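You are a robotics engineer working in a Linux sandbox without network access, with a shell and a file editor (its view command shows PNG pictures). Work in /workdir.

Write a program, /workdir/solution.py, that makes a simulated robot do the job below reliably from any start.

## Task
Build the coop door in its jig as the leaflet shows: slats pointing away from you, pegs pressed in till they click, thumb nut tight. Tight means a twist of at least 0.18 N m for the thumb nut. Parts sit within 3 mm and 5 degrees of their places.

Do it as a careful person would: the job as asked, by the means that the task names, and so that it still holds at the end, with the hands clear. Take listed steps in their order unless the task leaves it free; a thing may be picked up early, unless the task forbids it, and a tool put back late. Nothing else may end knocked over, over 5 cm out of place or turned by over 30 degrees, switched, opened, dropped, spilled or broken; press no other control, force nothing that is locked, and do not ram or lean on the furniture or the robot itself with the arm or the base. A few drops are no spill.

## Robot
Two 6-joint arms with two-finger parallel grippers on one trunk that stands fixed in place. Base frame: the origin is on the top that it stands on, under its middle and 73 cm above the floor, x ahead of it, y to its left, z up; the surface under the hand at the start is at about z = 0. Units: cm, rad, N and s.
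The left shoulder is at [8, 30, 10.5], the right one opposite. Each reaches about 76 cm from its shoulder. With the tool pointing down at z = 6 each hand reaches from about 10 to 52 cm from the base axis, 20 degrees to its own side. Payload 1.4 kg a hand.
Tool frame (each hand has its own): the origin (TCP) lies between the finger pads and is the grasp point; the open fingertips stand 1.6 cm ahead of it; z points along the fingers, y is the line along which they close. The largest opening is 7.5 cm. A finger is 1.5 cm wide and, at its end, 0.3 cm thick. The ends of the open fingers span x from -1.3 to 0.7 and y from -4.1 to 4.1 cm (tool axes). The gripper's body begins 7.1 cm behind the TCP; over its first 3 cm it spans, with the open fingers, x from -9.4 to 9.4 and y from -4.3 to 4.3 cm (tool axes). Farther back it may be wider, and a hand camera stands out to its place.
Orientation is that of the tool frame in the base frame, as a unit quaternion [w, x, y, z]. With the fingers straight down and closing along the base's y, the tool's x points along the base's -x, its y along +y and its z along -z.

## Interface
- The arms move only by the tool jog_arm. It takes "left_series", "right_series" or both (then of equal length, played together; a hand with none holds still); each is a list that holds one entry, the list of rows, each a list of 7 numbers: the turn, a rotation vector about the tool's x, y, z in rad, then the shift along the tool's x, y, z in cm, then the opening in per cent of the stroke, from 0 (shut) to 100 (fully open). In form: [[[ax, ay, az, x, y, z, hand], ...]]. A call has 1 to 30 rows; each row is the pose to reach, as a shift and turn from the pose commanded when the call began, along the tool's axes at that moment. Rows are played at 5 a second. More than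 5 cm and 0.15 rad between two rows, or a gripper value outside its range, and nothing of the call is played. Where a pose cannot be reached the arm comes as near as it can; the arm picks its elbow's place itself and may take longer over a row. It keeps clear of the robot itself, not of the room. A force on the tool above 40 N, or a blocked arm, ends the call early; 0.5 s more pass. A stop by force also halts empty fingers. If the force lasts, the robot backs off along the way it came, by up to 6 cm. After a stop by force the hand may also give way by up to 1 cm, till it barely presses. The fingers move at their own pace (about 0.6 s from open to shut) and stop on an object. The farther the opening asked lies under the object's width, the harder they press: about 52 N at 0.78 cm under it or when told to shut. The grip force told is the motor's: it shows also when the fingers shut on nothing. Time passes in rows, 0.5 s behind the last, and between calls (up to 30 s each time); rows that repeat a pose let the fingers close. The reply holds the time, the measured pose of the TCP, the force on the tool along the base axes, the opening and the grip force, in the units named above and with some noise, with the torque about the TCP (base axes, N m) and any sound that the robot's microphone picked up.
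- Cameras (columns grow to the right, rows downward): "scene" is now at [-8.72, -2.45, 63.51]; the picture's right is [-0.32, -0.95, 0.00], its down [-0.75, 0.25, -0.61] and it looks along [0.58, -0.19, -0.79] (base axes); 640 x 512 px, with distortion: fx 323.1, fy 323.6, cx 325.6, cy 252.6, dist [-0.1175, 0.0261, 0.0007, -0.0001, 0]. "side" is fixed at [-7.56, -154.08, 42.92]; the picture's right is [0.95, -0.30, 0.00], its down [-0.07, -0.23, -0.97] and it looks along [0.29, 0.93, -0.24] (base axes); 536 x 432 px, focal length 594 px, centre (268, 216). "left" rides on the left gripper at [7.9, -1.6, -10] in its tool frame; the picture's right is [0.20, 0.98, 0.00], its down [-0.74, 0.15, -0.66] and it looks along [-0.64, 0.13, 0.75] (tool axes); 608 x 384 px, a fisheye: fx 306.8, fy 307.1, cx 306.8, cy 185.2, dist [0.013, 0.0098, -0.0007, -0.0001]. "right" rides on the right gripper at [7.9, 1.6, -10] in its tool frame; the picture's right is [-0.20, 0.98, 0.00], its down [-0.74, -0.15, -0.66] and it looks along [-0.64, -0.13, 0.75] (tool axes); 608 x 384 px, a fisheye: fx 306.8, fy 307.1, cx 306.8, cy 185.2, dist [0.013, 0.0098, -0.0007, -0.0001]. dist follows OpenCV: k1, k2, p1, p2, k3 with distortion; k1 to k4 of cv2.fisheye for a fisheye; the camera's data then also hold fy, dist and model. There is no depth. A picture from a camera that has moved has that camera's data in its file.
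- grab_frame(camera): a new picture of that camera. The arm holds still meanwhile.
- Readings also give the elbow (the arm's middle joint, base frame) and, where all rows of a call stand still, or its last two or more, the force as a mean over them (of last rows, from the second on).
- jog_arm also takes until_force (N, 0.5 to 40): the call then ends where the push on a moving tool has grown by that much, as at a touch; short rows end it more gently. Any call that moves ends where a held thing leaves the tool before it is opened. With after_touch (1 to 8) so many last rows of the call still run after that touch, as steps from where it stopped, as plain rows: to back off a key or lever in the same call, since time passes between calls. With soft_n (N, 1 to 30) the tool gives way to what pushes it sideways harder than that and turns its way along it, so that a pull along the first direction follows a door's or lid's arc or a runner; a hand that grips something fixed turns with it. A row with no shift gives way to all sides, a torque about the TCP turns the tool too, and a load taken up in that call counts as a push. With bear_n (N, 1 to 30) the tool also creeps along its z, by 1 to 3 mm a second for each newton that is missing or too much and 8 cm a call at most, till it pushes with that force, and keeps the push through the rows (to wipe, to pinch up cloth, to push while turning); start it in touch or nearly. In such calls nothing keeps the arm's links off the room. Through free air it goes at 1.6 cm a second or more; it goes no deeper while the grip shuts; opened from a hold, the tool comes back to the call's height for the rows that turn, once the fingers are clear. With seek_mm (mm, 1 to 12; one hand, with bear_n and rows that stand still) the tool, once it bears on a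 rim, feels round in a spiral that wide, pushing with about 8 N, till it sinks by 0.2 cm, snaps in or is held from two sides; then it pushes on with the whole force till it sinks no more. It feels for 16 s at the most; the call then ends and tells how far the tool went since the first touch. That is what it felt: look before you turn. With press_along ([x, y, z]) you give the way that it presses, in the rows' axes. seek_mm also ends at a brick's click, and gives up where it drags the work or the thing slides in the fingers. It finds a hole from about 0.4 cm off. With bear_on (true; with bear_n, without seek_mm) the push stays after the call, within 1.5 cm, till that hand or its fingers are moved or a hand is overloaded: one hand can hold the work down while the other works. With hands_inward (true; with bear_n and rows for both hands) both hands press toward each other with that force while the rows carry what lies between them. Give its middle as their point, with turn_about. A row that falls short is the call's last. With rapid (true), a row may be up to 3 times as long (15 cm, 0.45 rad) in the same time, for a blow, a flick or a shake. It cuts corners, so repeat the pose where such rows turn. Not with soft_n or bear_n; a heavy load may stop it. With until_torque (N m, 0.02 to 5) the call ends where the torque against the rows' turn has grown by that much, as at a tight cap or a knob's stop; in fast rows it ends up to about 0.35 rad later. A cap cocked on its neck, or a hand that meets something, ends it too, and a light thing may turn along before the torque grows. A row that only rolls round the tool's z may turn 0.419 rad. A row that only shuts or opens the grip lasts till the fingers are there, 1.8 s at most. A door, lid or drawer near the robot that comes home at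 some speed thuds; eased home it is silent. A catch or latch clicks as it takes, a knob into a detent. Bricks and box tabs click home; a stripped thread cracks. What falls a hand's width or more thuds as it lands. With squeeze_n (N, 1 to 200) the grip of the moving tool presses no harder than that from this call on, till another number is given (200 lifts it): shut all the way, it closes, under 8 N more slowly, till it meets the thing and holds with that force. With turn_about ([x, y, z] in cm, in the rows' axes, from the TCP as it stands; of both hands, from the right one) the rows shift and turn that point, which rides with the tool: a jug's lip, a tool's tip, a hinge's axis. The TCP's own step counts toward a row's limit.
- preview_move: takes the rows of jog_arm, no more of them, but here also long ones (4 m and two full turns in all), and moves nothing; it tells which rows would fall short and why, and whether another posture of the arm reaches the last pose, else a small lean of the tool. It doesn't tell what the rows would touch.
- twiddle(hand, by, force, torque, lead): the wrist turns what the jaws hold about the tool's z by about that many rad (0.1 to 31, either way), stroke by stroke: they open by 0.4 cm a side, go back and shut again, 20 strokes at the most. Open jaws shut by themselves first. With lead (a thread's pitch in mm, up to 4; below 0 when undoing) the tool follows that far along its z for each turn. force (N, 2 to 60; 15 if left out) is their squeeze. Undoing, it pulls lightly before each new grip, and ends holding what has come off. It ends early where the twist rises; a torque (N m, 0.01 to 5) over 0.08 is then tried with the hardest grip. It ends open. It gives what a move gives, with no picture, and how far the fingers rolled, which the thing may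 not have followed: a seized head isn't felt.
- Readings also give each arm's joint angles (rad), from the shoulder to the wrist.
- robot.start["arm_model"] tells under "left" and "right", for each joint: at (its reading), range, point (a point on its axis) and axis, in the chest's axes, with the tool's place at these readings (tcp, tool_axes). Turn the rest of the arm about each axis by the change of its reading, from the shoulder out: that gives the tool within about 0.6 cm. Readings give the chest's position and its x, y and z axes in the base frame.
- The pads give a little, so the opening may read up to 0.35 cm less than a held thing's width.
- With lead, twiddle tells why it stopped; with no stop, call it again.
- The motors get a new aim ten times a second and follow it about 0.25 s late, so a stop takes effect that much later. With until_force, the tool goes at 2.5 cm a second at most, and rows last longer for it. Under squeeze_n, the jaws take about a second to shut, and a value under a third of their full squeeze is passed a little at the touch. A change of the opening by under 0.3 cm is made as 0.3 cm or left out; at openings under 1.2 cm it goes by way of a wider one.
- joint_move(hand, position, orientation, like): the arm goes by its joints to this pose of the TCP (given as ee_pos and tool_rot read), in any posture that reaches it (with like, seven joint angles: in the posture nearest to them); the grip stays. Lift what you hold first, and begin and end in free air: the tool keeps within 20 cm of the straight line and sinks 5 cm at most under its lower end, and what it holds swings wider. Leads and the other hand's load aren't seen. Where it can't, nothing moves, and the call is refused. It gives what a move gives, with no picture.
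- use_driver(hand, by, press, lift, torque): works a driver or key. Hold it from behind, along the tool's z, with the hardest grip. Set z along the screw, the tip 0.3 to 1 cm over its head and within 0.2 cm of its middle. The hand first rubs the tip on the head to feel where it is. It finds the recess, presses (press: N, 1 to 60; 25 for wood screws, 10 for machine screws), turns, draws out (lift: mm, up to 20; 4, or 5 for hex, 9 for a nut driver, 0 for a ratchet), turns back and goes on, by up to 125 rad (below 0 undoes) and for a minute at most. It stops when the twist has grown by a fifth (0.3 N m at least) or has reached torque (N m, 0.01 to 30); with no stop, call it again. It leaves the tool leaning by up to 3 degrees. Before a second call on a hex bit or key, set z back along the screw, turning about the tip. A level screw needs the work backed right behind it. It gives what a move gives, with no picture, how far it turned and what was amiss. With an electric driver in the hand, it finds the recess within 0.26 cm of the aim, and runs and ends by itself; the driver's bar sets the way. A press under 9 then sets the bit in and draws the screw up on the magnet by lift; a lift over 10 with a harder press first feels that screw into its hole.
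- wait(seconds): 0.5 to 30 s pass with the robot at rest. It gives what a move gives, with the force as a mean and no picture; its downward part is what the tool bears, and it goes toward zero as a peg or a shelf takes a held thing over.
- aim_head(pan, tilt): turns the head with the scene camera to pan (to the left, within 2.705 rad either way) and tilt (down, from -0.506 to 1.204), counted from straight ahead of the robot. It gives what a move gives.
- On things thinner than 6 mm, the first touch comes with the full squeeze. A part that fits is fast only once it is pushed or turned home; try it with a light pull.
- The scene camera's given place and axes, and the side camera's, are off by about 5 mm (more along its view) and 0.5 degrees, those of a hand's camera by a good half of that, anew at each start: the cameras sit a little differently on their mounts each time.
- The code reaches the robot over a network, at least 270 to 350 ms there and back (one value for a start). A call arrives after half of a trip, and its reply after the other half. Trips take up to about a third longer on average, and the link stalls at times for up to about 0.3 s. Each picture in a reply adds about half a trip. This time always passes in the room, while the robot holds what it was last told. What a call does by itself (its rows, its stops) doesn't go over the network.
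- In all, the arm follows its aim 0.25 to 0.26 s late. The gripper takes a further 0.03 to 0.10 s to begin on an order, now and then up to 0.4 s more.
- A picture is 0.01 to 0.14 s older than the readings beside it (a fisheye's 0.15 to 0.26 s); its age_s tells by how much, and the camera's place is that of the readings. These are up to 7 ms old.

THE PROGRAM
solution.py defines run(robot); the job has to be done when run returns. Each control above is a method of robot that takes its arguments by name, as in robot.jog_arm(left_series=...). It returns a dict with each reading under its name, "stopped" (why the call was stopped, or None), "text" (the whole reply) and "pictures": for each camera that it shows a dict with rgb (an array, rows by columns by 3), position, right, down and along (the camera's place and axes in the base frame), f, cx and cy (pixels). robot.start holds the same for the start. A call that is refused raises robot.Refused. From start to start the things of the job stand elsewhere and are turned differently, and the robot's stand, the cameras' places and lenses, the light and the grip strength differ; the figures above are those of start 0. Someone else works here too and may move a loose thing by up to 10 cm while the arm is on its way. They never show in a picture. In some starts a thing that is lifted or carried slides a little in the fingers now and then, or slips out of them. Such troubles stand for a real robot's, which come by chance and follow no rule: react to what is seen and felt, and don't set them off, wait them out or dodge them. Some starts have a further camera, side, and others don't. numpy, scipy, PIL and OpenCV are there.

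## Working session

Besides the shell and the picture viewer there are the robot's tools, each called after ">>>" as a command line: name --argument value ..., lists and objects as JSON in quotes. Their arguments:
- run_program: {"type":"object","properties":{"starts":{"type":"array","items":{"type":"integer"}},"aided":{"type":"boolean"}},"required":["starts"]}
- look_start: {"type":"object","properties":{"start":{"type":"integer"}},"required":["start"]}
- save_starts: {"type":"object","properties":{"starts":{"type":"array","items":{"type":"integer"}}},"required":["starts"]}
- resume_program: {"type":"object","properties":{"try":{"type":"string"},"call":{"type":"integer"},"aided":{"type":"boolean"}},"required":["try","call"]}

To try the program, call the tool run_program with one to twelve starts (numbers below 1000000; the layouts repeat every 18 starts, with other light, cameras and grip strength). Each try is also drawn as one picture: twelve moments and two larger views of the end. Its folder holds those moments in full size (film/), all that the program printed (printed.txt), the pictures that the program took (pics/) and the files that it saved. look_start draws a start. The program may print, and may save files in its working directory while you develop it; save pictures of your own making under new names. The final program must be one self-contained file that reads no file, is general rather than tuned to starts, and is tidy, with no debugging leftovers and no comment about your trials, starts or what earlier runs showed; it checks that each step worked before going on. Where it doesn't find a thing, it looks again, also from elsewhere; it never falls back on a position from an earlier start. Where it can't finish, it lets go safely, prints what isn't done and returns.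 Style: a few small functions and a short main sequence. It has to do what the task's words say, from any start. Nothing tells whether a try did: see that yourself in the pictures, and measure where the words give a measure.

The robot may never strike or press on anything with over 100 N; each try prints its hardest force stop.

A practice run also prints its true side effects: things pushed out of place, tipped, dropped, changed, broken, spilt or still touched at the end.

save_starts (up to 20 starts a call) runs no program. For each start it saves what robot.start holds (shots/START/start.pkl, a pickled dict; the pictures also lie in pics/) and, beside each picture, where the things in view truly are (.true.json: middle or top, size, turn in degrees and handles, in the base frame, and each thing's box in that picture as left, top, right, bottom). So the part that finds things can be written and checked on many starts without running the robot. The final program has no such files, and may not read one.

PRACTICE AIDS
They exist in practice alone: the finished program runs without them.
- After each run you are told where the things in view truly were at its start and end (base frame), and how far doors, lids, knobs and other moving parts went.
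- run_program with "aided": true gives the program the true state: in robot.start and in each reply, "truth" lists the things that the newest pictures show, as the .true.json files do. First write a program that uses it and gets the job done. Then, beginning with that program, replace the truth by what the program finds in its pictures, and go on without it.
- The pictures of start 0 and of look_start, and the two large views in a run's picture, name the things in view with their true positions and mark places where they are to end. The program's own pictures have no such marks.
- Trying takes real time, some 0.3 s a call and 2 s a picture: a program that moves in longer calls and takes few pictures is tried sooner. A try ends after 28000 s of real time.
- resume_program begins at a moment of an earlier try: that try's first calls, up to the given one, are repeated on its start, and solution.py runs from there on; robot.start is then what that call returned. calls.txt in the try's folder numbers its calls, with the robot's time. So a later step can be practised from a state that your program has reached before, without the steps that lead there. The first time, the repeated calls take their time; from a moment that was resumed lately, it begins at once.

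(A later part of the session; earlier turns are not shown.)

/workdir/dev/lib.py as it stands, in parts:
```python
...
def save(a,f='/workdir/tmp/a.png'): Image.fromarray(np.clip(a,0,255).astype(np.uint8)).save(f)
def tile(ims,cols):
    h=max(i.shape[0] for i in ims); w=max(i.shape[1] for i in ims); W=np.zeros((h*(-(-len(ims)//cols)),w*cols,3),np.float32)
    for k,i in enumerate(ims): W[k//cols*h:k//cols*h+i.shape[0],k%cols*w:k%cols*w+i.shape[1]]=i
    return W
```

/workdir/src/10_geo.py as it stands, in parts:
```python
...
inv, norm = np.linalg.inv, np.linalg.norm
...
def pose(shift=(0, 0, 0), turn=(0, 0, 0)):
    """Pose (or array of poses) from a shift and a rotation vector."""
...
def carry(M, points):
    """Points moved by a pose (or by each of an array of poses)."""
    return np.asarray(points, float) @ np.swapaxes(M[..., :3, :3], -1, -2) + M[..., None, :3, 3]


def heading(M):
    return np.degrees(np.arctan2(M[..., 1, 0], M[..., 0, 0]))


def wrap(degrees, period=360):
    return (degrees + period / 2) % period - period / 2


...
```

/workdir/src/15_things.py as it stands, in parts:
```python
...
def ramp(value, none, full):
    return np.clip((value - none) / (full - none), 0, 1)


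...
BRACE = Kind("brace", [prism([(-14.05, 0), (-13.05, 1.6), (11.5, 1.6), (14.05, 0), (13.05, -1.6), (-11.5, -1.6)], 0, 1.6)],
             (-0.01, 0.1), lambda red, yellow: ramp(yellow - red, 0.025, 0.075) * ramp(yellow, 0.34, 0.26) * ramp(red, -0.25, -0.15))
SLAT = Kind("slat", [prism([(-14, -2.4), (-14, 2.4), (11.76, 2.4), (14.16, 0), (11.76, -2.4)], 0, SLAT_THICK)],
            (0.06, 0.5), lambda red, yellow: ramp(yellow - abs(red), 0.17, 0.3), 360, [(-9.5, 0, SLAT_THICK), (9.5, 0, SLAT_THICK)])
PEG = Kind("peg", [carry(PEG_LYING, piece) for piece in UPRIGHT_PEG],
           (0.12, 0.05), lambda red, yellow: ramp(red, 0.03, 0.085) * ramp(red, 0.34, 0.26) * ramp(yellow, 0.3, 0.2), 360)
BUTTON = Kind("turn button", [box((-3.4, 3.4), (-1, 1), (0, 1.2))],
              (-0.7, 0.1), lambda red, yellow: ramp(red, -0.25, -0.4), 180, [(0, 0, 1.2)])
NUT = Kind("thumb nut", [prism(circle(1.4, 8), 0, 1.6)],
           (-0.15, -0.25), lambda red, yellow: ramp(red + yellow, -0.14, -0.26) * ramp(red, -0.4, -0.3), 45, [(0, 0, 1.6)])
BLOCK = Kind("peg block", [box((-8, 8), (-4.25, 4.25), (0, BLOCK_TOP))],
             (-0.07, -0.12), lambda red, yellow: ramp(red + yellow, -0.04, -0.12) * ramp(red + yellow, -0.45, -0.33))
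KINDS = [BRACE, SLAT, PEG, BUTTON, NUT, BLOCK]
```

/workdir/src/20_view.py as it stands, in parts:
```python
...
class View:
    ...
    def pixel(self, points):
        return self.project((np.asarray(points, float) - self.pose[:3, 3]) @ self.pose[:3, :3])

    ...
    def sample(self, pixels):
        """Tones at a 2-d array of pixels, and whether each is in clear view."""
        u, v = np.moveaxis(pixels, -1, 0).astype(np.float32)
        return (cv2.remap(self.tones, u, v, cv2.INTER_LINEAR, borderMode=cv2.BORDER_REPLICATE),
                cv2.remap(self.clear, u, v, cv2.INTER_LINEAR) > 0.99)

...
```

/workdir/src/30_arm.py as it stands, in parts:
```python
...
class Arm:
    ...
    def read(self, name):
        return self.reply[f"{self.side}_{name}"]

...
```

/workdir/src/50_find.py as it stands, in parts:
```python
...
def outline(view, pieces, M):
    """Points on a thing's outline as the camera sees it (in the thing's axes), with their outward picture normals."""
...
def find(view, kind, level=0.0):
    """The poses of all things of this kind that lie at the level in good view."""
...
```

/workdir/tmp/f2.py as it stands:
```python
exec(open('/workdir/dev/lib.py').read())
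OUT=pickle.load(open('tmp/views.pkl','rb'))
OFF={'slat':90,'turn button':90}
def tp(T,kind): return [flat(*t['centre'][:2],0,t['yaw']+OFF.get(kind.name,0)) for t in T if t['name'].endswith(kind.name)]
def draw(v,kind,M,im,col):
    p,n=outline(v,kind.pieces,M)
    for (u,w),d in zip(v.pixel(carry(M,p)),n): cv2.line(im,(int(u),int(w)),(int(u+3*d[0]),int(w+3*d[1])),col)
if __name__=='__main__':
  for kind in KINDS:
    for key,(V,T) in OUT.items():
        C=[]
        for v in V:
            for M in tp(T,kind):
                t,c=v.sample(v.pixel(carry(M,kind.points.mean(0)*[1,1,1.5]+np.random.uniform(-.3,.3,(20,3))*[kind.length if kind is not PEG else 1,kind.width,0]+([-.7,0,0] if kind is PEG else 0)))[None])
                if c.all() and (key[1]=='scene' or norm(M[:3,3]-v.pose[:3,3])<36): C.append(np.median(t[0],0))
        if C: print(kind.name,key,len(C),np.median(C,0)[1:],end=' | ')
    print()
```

```bash
cd /workdir && python3 - <<'E'
s=open('src/15_things.py').read()
s=s.replace("(-0.01, 0.1), lambda red, yellow: ramp(yellow - red, 0.025, 0.075)","(0, 0.08), lambda red, yellow: ramp(yellow - red, 0.02, 0.06)")
s=s.replace("(0.06, 0.5), lambda","(0.08, 0.47), lambda").replace("(0.12, 0.05), lambda","(0.115, 0.06), lambda").replace("(-0.7, 0.1), lambda","(-0.7, 0.14), lambda")
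s=s.replace("(-0.15, -0.25), lambda red, yellow: ramp(red + yellow, -0.14, -0.26)","(-0.11, -0.19), lambda red, yellow: ramp(red + yellow, -0.13, -0.23)")
s=s.replace("(-0.07, -0.12), lambda red, yellow: ramp(red + yellow, -0.04, -0.12) * ramp(red + yellow, -0.45, -0.33)","(-0.04, -0.09), lambda red, yellow: ramp(red + yellow, -0.04, -0.09) * ramp(red + yellow, -0.28, -0.2)")
open('src/15_things.py','w').write(s)
E
cat > tmp/f3.py <<'E'
exec(open('/workdir/tmp/f2.py').read().split("if __name__")[0])
bad=[]
for kind in KINDS:
  if len(sys.argv)>1 and not any(a in kind.name for a in sys.argv[1:]): continue
  for cam in('right','left','scene'):
    if cam=='left' and kind is not SLAT: continue
    E=[];fp=0;miss=0;t0=time.time();n=0
    for key,(V,T) in OUT.items():
        if key[1]!=cam: continue
        TP=tp(T,kind)
        for i,v in enumerate(V):
            n+=1; F=find(v,kind); hit=set(); im=v.rgb*(.6+.4*v.clear[...,None]); show=[]
            for M in F:
                d=[norm(M[:2,3]-t[:2,3]) for t in TP]; k=int(np.argmin(d)); dy=wrap(heading(M)-heading(TP[k]),kind.period)
                if d[k]<2.5 and (abs(dy)<25 or (kind is PEG and abs(abs(dy)-90)<10)): hit.add(k); E.append([*(M-TP[k])[:2,3],wrap(dy,90)]); draw(v,kind,M,im,(0,255,0))
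                else: fp+=1; draw(v,kind,M,im,(255,0,0)); show.append(M)
            for k,t in enumerate(TP):
                p,_=outline(v,kind.pieces,t); c=v.sample(v.pixel(carry(t,p))[None])[1].mean()
                if k not in hit and c>.9 and norm(t[:2,3]-v.pose[:2,3])<1.6*v.pose[2,3]: miss+=1; draw(v,kind,t,im,(0,0,255)); show.append(t)
            for M in show:
                u,w=v.pixel(M[:3,3]).astype(int); r=40 if kind.length<8 else 120
                bad.append(cv2.resize(cv2.getRectSubPix(im,(2*r,2*r),(int(u),int(w))),(240,240))); cv2.putText(bad[-1],f'{key[0][9:]} {cam} {i}',(2,12),0,.45,(255,255,0))
    E=np.array(E).reshape(-1,3); print(kind.name,cam,'hits',len(E),'false',fp,'miss',miss,'t/view %.2f'%((time.time()-t0)/n),'med',np.median(np.abs(E),0),'p95',np.percentile(np.abs(E),95,axis=0) if len(E) else '',flush=True)
if bad: save(tile(bad[:56],8))
E
timeout 570 python3 tmp/f3.py
```

```text
brace right hits 31 false 2 miss 0 t/view 0.12 med [0.1  0.12 0.3 ] p95 [0.4  0.96 0.96]
brace scene hits 8 false 2 miss 0 t/view 0.18 med [0.59 0.47 1.03] p95 [1.48 0.82 2.04]
slat right hits 10 false 2 miss 0 t/view 0.09 med [0.13 0.08 0.35] p95 [0.2  0.14 0.7 ]
slat left hits 66 false 29 miss 4 t/view 0.30 med [0.4  0.23 0.38] p95 [2.41 0.68 1.03]
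slat scene hits 32 false 0 miss 0 t/view 0.54 med [0.32 0.27 0.23] p95 [0.85 1.23 0.8 ]
peg right hits 220 false 168 miss 0 t/view 0.74 med [0.06 0.07 0.78] p95 [0.23 0.32 4.1 ]
peg scene hits 34 false 52 miss 22 t/view 1.11 med [0.24 0.22 1.46] p95 [1.38 0.43 6.32]
turn button right hits 29 false 0 miss 0 t/view 0.08 med [0.07 0.1  0.98] p95 [0.45 0.38 3.15]
turn button scene hits 4 false 0 miss 4 t/view 0.12 med [0.37 0.55 3.77] p95 [0.55 0.68 6.64]
thumb nut right hits 5 false 5 miss 14 t/view 0.12 med [0.11 0.17 7.91] p95 [ 1.62  1.19 14.07]
thumb nut scene hits 4 false 32 miss 4 t/view 0.45 med [ 1.23  0.4  12.53] p95 [ 1.95  0.61 20.51]
peg block right hits 22 false 0 miss 1 t/view 0.05 med [0.09 0.96 0.17] p95 [0.29 1.79 0.58]
peg block scene hits 8 false 0 miss 0 t/view 0.11 med [0.77 1.52 0.61] p95 [2.16 1.75 1.34]
```

View /workdir/tmp/a.png

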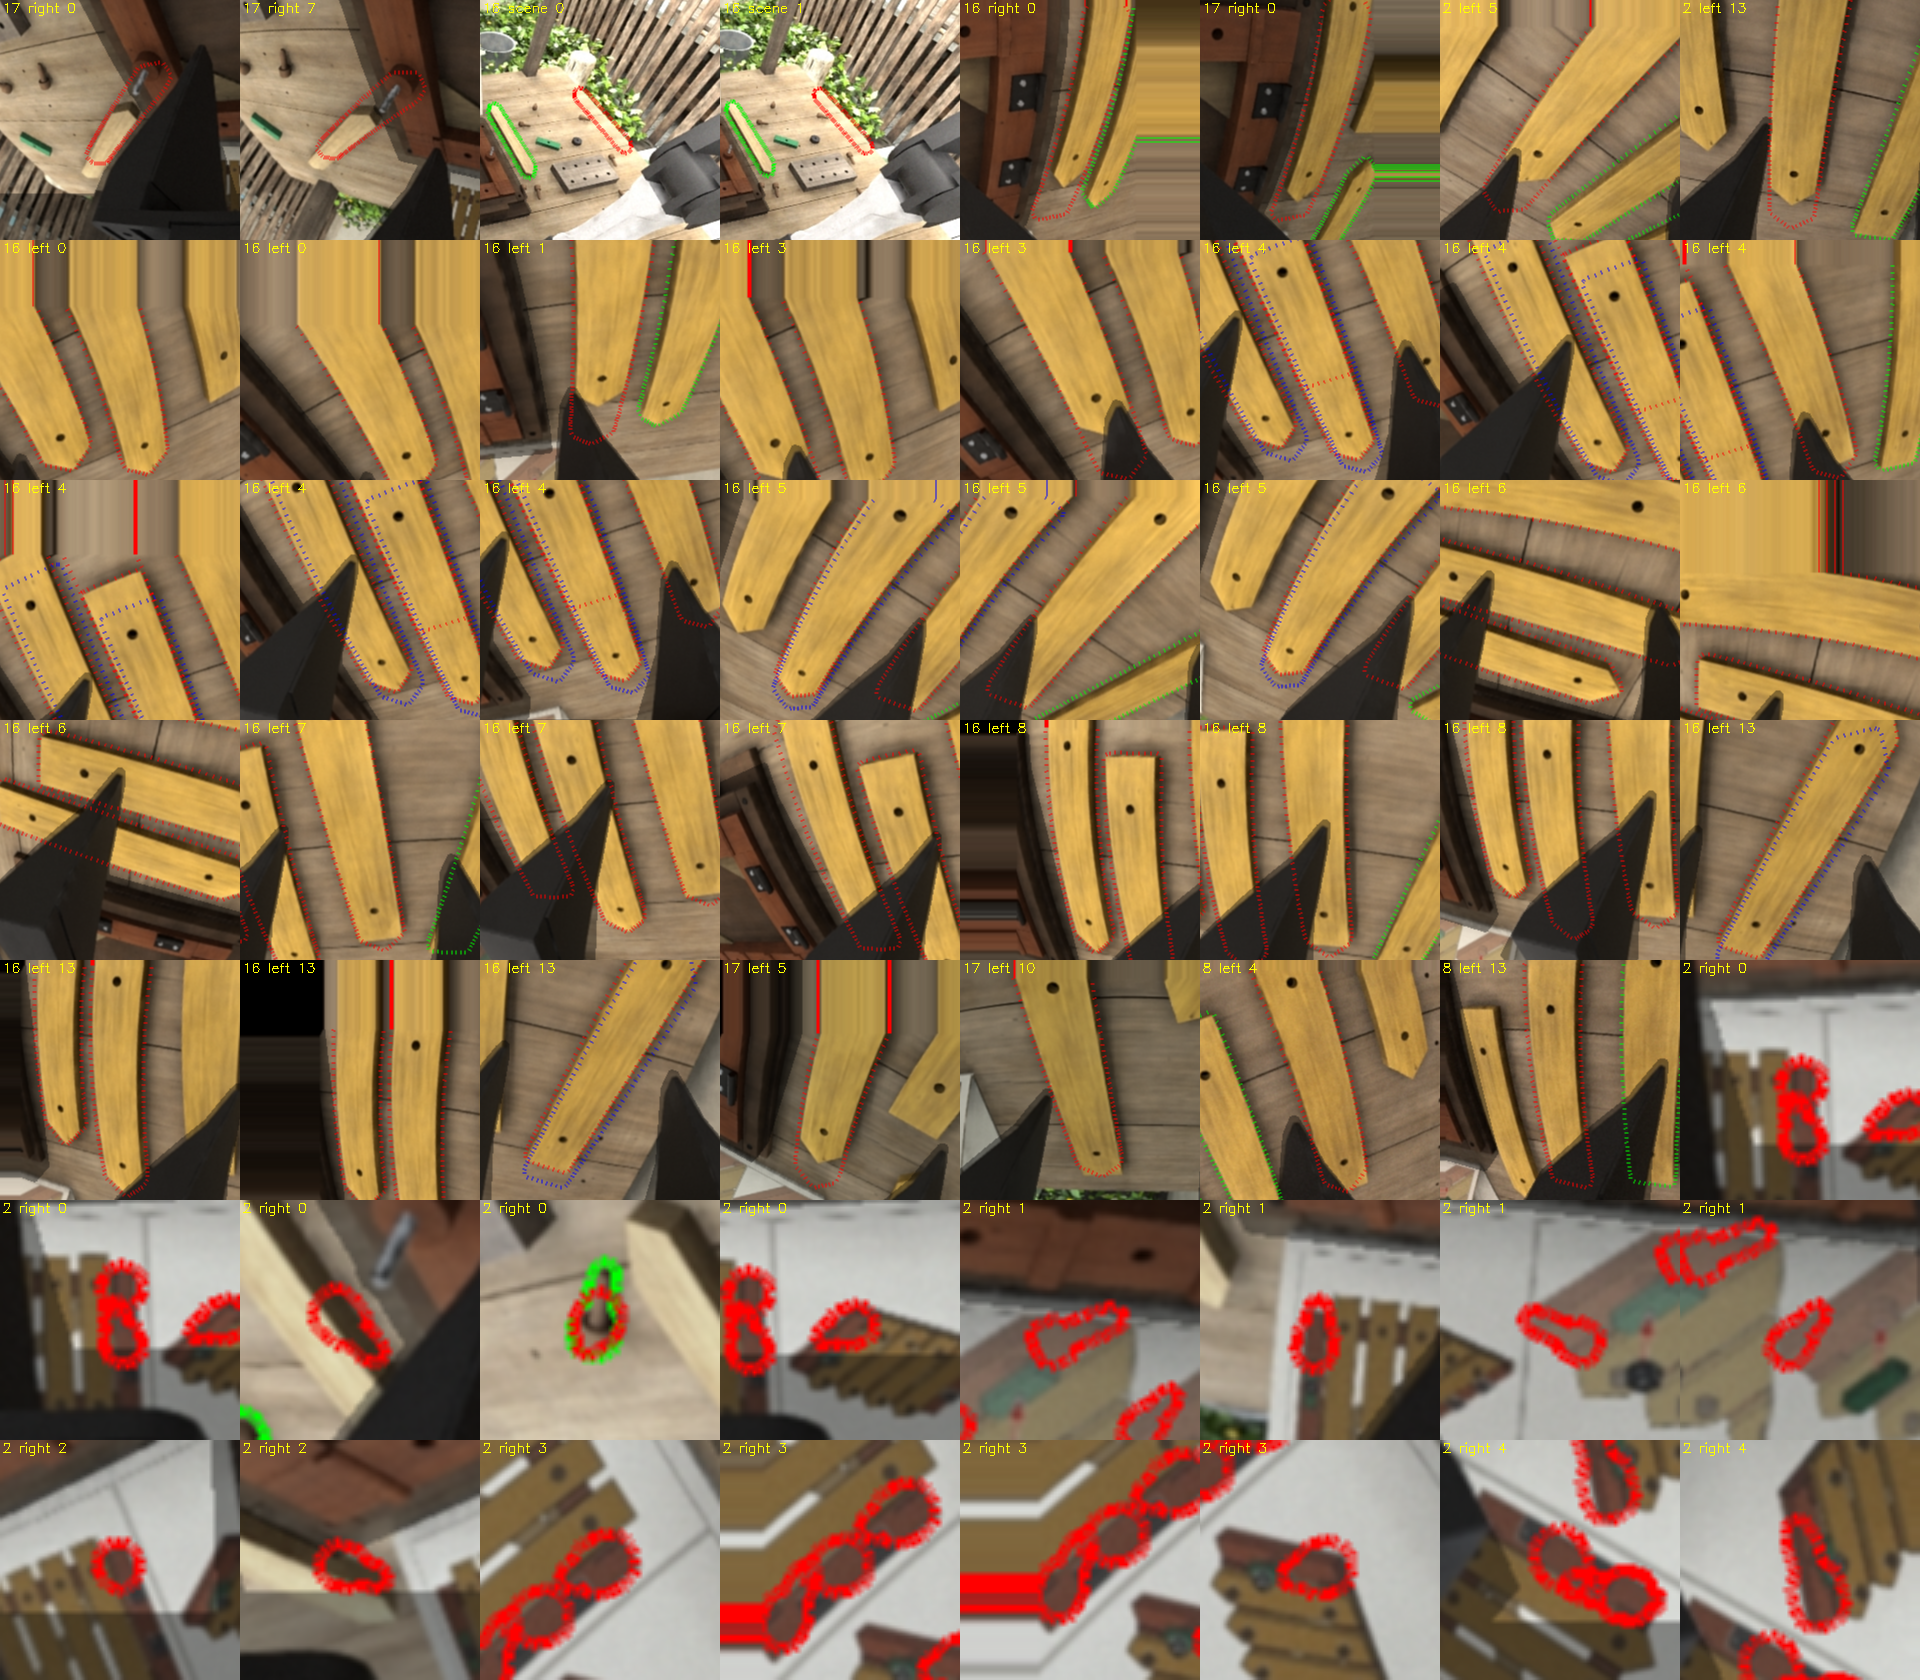

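```bash
cd /workdir && ls . src dev tmp runs | head -120 && wc -l src/*
```

```text
.:
__pycache__
dev
pics
runs
shots
solution.py
src
start0
tmp

dev:
a1.py
a10.py
a2.py
a3.py
a4.py
a5.py
a6.py
a7.py
a8.py
a9.py
b1.py
b2.py
bot0.py
build.sh
cam0.py
e1.py
fake.py
gen4.py
holes0.py
kin0.py
lib.py
mont.py
tail.py
x1.py
x2.py
x3.py
x4.py
x5.py

runs:
002_start2
003_start2
004_start0
004_start5
005_start0
006_start10
006_start5
006_start7
007_start10
007_start23
007_start7
008_start2
008_start23
009_start16
009_start17
009_start2
009_start8

src:
10_geo.py
15_things.py
20_view.py
25_hand.py
30_arm.py
40_calib.py
50_find.py

tmp:
a.png
b.png
c1.py
c2.py
c3.py
c4.py
c5.py
c6.py
c7.py
cal.pkl
cal2.pkl
cal3.pkl
cal4.pkl
f1.py
f2.py
f3.py
fake.py
log.pkl
m.png
m0.png
m1.png
m2.png
views.pkl
vp.pkl
   75 src/10_geo.py
   58 src/15_things.py
   71 src/20_view.py
   20 src/25_hand.py
  164 src/30_arm.py
  120 src/40_calib.py
  127 src/50_find.py
  635 total
```

```bash
cd /workdir && cat src/0*.py src/10_geo.py src/15_things.py src/20_view.py src/25_hand.py
```

```text
"""Builds the coop door in its jig: brace, four slats, eight pegs, turn button, thumb nut.

Lengths are in cm, headings and tilts in degrees, poses are 4 x 4 matrices in the base frame.
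"""
import cv2
import numpy as np
from scipy import ndimage
from scipy.optimize import least_squares
from scipy.spatial.transform import Rotation

inv, norm = np.linalg.inv, np.linalg.norm


class Trouble(Exception):
    """A step can't be finished."""


# ---------------------------------------------------------------- geometry

def pose(shift=(0, 0, 0), turn=(0, 0, 0)):
    """Pose (or array of poses) from a shift and a rotation vector."""
    shift, turn = np.broadcast_arrays(np.asarray(shift, float), np.asarray(turn, float))
    M = np.zeros(shift.shape[:-1] + (4, 4))
    M[..., :3, :3] = Rotation.from_rotvec(turn.reshape(-1, 3).copy()).as_matrix().reshape(M[..., :3, :3].shape)
    M[..., :3, 3], M[..., 3, 3] = shift, 1
    return M


def from_axes(axes, place):
    u, _, vt = np.linalg.svd(np.transpose(axes))
    M = pose(place)
    M[:3, :3] = u @ vt
    return M


def twist(M):
    """Rotation vector and shift of a pose, as six numbers."""
    return np.concatenate([Rotation.from_matrix(M[..., :3, :3]).as_rotvec(), M[..., :3, 3]], -1)


def about(axis, degrees):
    return pose(turn=np.radians(degrees)[..., None] * np.eye(3)[axis])


def flat(x, y, z=0.0, yaw=0.0):
    return pose(np.stack(np.broadcast_arrays(x, y, z), -1)) @ about(2, np.asarray(yaw, float))


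def tool(x, y, z, yaw=0.0, tilt=0.0):
    """Tool pose. Yaw is the heading from the hand's camera to its fingers; tilt swings them that way."""
    return flat(x, y, z, yaw) @ about(1, 180.0 - np.asarray(tilt, float))


def up(height):
    return flat(0, 0, height)


def carry(M, points):
    """Points moved by a pose (or by each of an array of poses)."""
    return np.asarray(points, float) @ np.swapaxes(M[..., :3, :3], -1, -2) + M[..., None, :3, 3]


def heading(M):
    return np.degrees(np.arctan2(M[..., 1, 0], M[..., 0, 0]))


def wrap(degrees, period=360):
    return (degrees + period / 2) % period - period / 2


def combos(*values):
    """Every combination of the values, as one flat array for each."""
    return [a.ravel().astype(float) for a in np.meshgrid(*values, indexing="ij")]


# ---------------------------------------------------------------- the things, each in its own axes as it lies

def prism(outline, low, high):
    return np.array([[x, y, z] for z in (low, high) for x, y in outline], float)


def box(xs, ys, zs):
    return np.array([[x, y, z] for x in xs for y in ys for z in zs], float)


def circle(radius, corners=16):
    return radius * np.stack([f(np.arange(corners) * 2 * np.pi / corners) for f in (np.cos, np.sin)], 1)


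def ramp(value, none, full):
    return np.clip((value - none) / (full - none), 0, 1)


class Kind:
    """A kind of thing: its convex pieces, its holes and its colour as red and yellow beyond the table's."""

    def __init__(self, name, pieces, colour, likeness, period=180, holes=()):
        self.name, self.pieces, self.likeness, self.period = name, pieces, likeness, period
        self.colour, self.holes = np.array(colour, np.float32), np.reshape(holes, (-1, 3))
        self.points = np.concatenate(pieces)
        self.length, self.width, self.height = np.ptp(self.points, axis=0)


TABLE = np.array([[-4, -79], [74, 42]])
FRAME_TOP, SLAT_THICK, BLOCK_TOP = 3.4, 1.2, 2.2
DOOR_TOP, BRACE_SEAT, BOSS_TOP, STUD_TOP = FRAME_TOP + SLAT_THICK, 1.8, 4.7, 7.4
GROOVES = 6.2 * (np.arange(4) - 1.5)
HOLES = np.array([[x, y, FRAME_TOP] for x in (9.5, -9.5) for y in GROOVES])
STUD = (0, -14)
JIG = [box((-13.8, 13.8), (-18.3, 18.3), (0, 3)), box((-16.7, -13), (-18.3, 18.3), (0, 1.3)),
       box((-15.7, -14), (-14.5, 14.5), (0, 4.3)), box((-11.5, 11.5), (-16, 16), (0, 3.7)),
       box((-7, 7), (13, 16.6), (0, 4.8)), box((-1.3, 1.3), (-15.3, -12.7), (0, BOSS_TOP)),
       box((-0.3, 0.3), (-14.3, -13.7), (0, STUD_TOP))]

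# An upright peg has its tip at the origin. A lying one rests on its head's rim and on its shank, tip ahead.
UPRIGHT_PEG = [prism(circle(0.8), 2.6, 3.8), np.r_[prism(circle(0.4), 0.6, 2.6), prism(circle(0.22), 0, 0.01)]]
PEG_LYING = flat(1.87, 0, 0.29) @ about(1, -79.0)

BRACE = Kind("brace", [prism([(-14.05, 0), (-13.05, 1.6), (11.5, 1.6), (14.05, 0), (13.05, -1.6), (-11.5, -1.6)], 0, 1.6)],
             (0, 0.08), lambda red, yellow: ramp(yellow - red, 0.02, 0.06) * ramp(yellow, 0.34, 0.26) * ramp(red, -0.25, -0.15))
SLAT = Kind("slat", [prism([(-14, -2.4), (-14, 2.4), (11.76, 2.4), (14.16, 0), (11.76, -2.4)], 0, SLAT_THICK)],
            (0.08, 0.47), lambda red, yellow: ramp(yellow - abs(red), 0.17, 0.3), 360, [(-9.5, 0, SLAT_THICK), (9.5, 0, SLAT_THICK)])
PEG = Kind("peg", [carry(PEG_LYING, piece) for piece in UPRIGHT_PEG],
           (0.115, 0.06), lambda red, yellow: ramp(red, 0.03, 0.085) * ramp(red, 0.34, 0.26) * ramp(yellow, 0.3, 0.2), 360)
BUTTON = Kind("turn button", [box((-3.4, 3.4), (-1, 1), (0, 1.2))],
              (-0.7, 0.14), lambda red, yellow: ramp(red, -0.25, -0.4), 180, [(0, 0, 1.2)])
NUT = Kind("thumb nut", [prism(circle(1.4, 8), 0, 1.6)],
           (-0.11, -0.19), lambda red, yellow: ramp(red + yellow, -0.13, -0.23) * ramp(red, -0.4, -0.3), 45, [(0, 0, 1.6)])
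BLOCK = Kind("peg block", [box((-8, 8), (-4.25, 4.25), (0, BLOCK_TOP))],
             (-0.04, -0.09), lambda red, yellow: ramp(red + yellow, -0.04, -0.09) * ramp(red + yellow, -0.28, -0.2))
KINDS = [BRACE, SLAT, PEG, BUTTON, NUT, BLOCK]


# ---------------------------------------------------------------- pictures

class View:
    """A picture with its lens and pose. Its tones are brightness, red/green and green/blue, all as logs."""

    def __init__(self, picture):
        self.rgb = np.asarray(picture["rgb"], np.float32)
        self.pose = from_axes([picture["right"], picture["down"], picture["along"]], picture["position"])
        self.focal = np.array([picture["f"], picture.get("fy", picture["f"])])
        self.centre = np.array([picture["cx"], picture["cy"]])
        self.dist = np.r_[picture.get("dist", []), np.zeros(5)]
        self.fisheye = picture.get("model") == "fisheye"
        logs = np.log(cv2.GaussianBlur(self.rgb, (0, 0), 0.7) + 4)
        self.tones = np.dstack([logs.mean(2), logs[..., 0] - logs[..., 1], logs[..., 1] - logs[..., 2]])
        self.clear = np.ones(self.rgb.shape[:2], np.float32)

    def bend(self, d):
        """The lens' distortion of ideal picture coordinates."""
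        k, r2 = self.dist, (d * d).sum(-1, keepdims=True)
        if self.fisheye:
            return d * (1 + r2 * (k[0] + r2 * (k[1] + r2 * (k[2] + r2 * k[3]))))
        p, r2 = k[[3, 2]], np.minimum(r2, 3)
        return d * (1 + r2 * (k[0] + r2 * (k[1] + r2 * k[4])) + 2 * (d @ p)[..., None]) + p * r2

    def project(self, local):
        """Pixels of points given in the camera's own axes."""
        side = np.maximum(norm(local[..., :2], axis=-1), 1e-9)
        scale = np.arctan2(side, local[..., 2]) / side if self.fisheye else 1 / np.maximum(local[..., 2], 1e-3)
        return self.bend(local[..., :2] * scale[..., None]) * self.focal + self.centre

    def pixel(self, points):
        return self.project((np.asarray(points, float) - self.pose[:3, 3]) @ self.pose[:3, :3])

    def ray(self, pixels):
        """Directions of pixels in the camera's own axes."""
        seen = (np.asarray(pixels, float) - self.centre) / self.focal
        d = seen.copy()
        for _ in range(20):
            d += seen - self.bend(d)
        r = np.maximum(norm(d, axis=-1, keepdims=True), 1e-9)
        angle = r if self.fisheye else np.arctan(r)
        return np.concatenate([d / r * np.sin(angle), np.cos(angle)], -1)

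    def ground(self, pixels, height):
        """Where the pixels' rays meet a level plane."""
        way = self.ray(pixels) @ self.pose[:3, :3].T
        return self.pose[:3, 3] + way * ((height - self.pose[2, 3]) / np.minimum(way[..., 2], -0.05))[..., None]

    def sample(self, pixels):
        """Tones at a 2-d array of pixels, and whether each is in clear view."""
        u, v = np.moveaxis(pixels, -1, 0).astype(np.float32)
        return (cv2.remap(self.tones, u, v, cv2.INTER_LINEAR, borderMode=cv2.BORDER_REPLICATE),
                cv2.remap(self.clear, u, v, cv2.INTER_LINEAR) > 0.99)

    def plan(self, low, high, height, step):
        """The view from above of a level rectangle: its points, tones and clear part (rows run along x)."""
        x, y = np.meshgrid(*[np.arange(a, b, step) for a, b in zip(low[:2], high[:2])], indexing="ij")
        points = np.dstack([x, y, np.full_like(x, height)])
        return (points, *self.sample(self.pixel(points)))

    def hide(self, points, margin=2):
        """Marks what lies behind the convex hull of these points as out of view."""
        points = np.asarray(points)
        local = carry(inv(self.pose), (points[:, None] + np.linspace(0, 1, 5)[:, None, None, None] * (points - points[:, None])).reshape(-1, 3))
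        local = local[local[:, 2] > (0.05 if self.fisheye else 0.4) * norm(local, axis=1)]
        if len(local):
            hull = cv2.convexHull(np.int32(self.project(local)))
            cv2.fillConvexPoly(self.clear, hull, 0)
            cv2.polylines(self.clear, [hull], True, 0, 2 * margin)


# ---------------------------------------------------------------- the hand's shape, in the tool frame

# Cuts through a finger: z, and there its ends along x and its thickness.
FINGER = np.array([[1.6, -0.3, 0.7, 0.25], [0.8, -0.95, 0.7, 0.35], [0, -1.5, 0.7, 0.47], [-1.3, -2.4, 0.7, 0.72],
                   [-2.4, -3.6, 0.7, 1.15], [-3.5, -5.5, 0.7, 1.6], [-5.2, -9.4, 0.7, 2.3], [-7, -9.4, 0.7, 2.4]])


def finger_points(opening, across=2):
    """Points on both fingers, by finger and cut."""
    return np.array([[[[x, side * (opening / 2 + y), z] for x in np.linspace(back, front, across) for y in (0, thick)]
                      for z, back, front, thick in FINGER] for side in (-1, 1)])


def hide_hand(view, hand, opening):
    for finger in finger_points(opening):
        for cuts in (finger[:4], finger[3:]):
            view.hide(carry(hand, cuts.reshape(-1, 3)))
    view.clear[int(0.8 * len(view.clear)):] = 0

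cat: 'src/0*.py': No such file or directory
```

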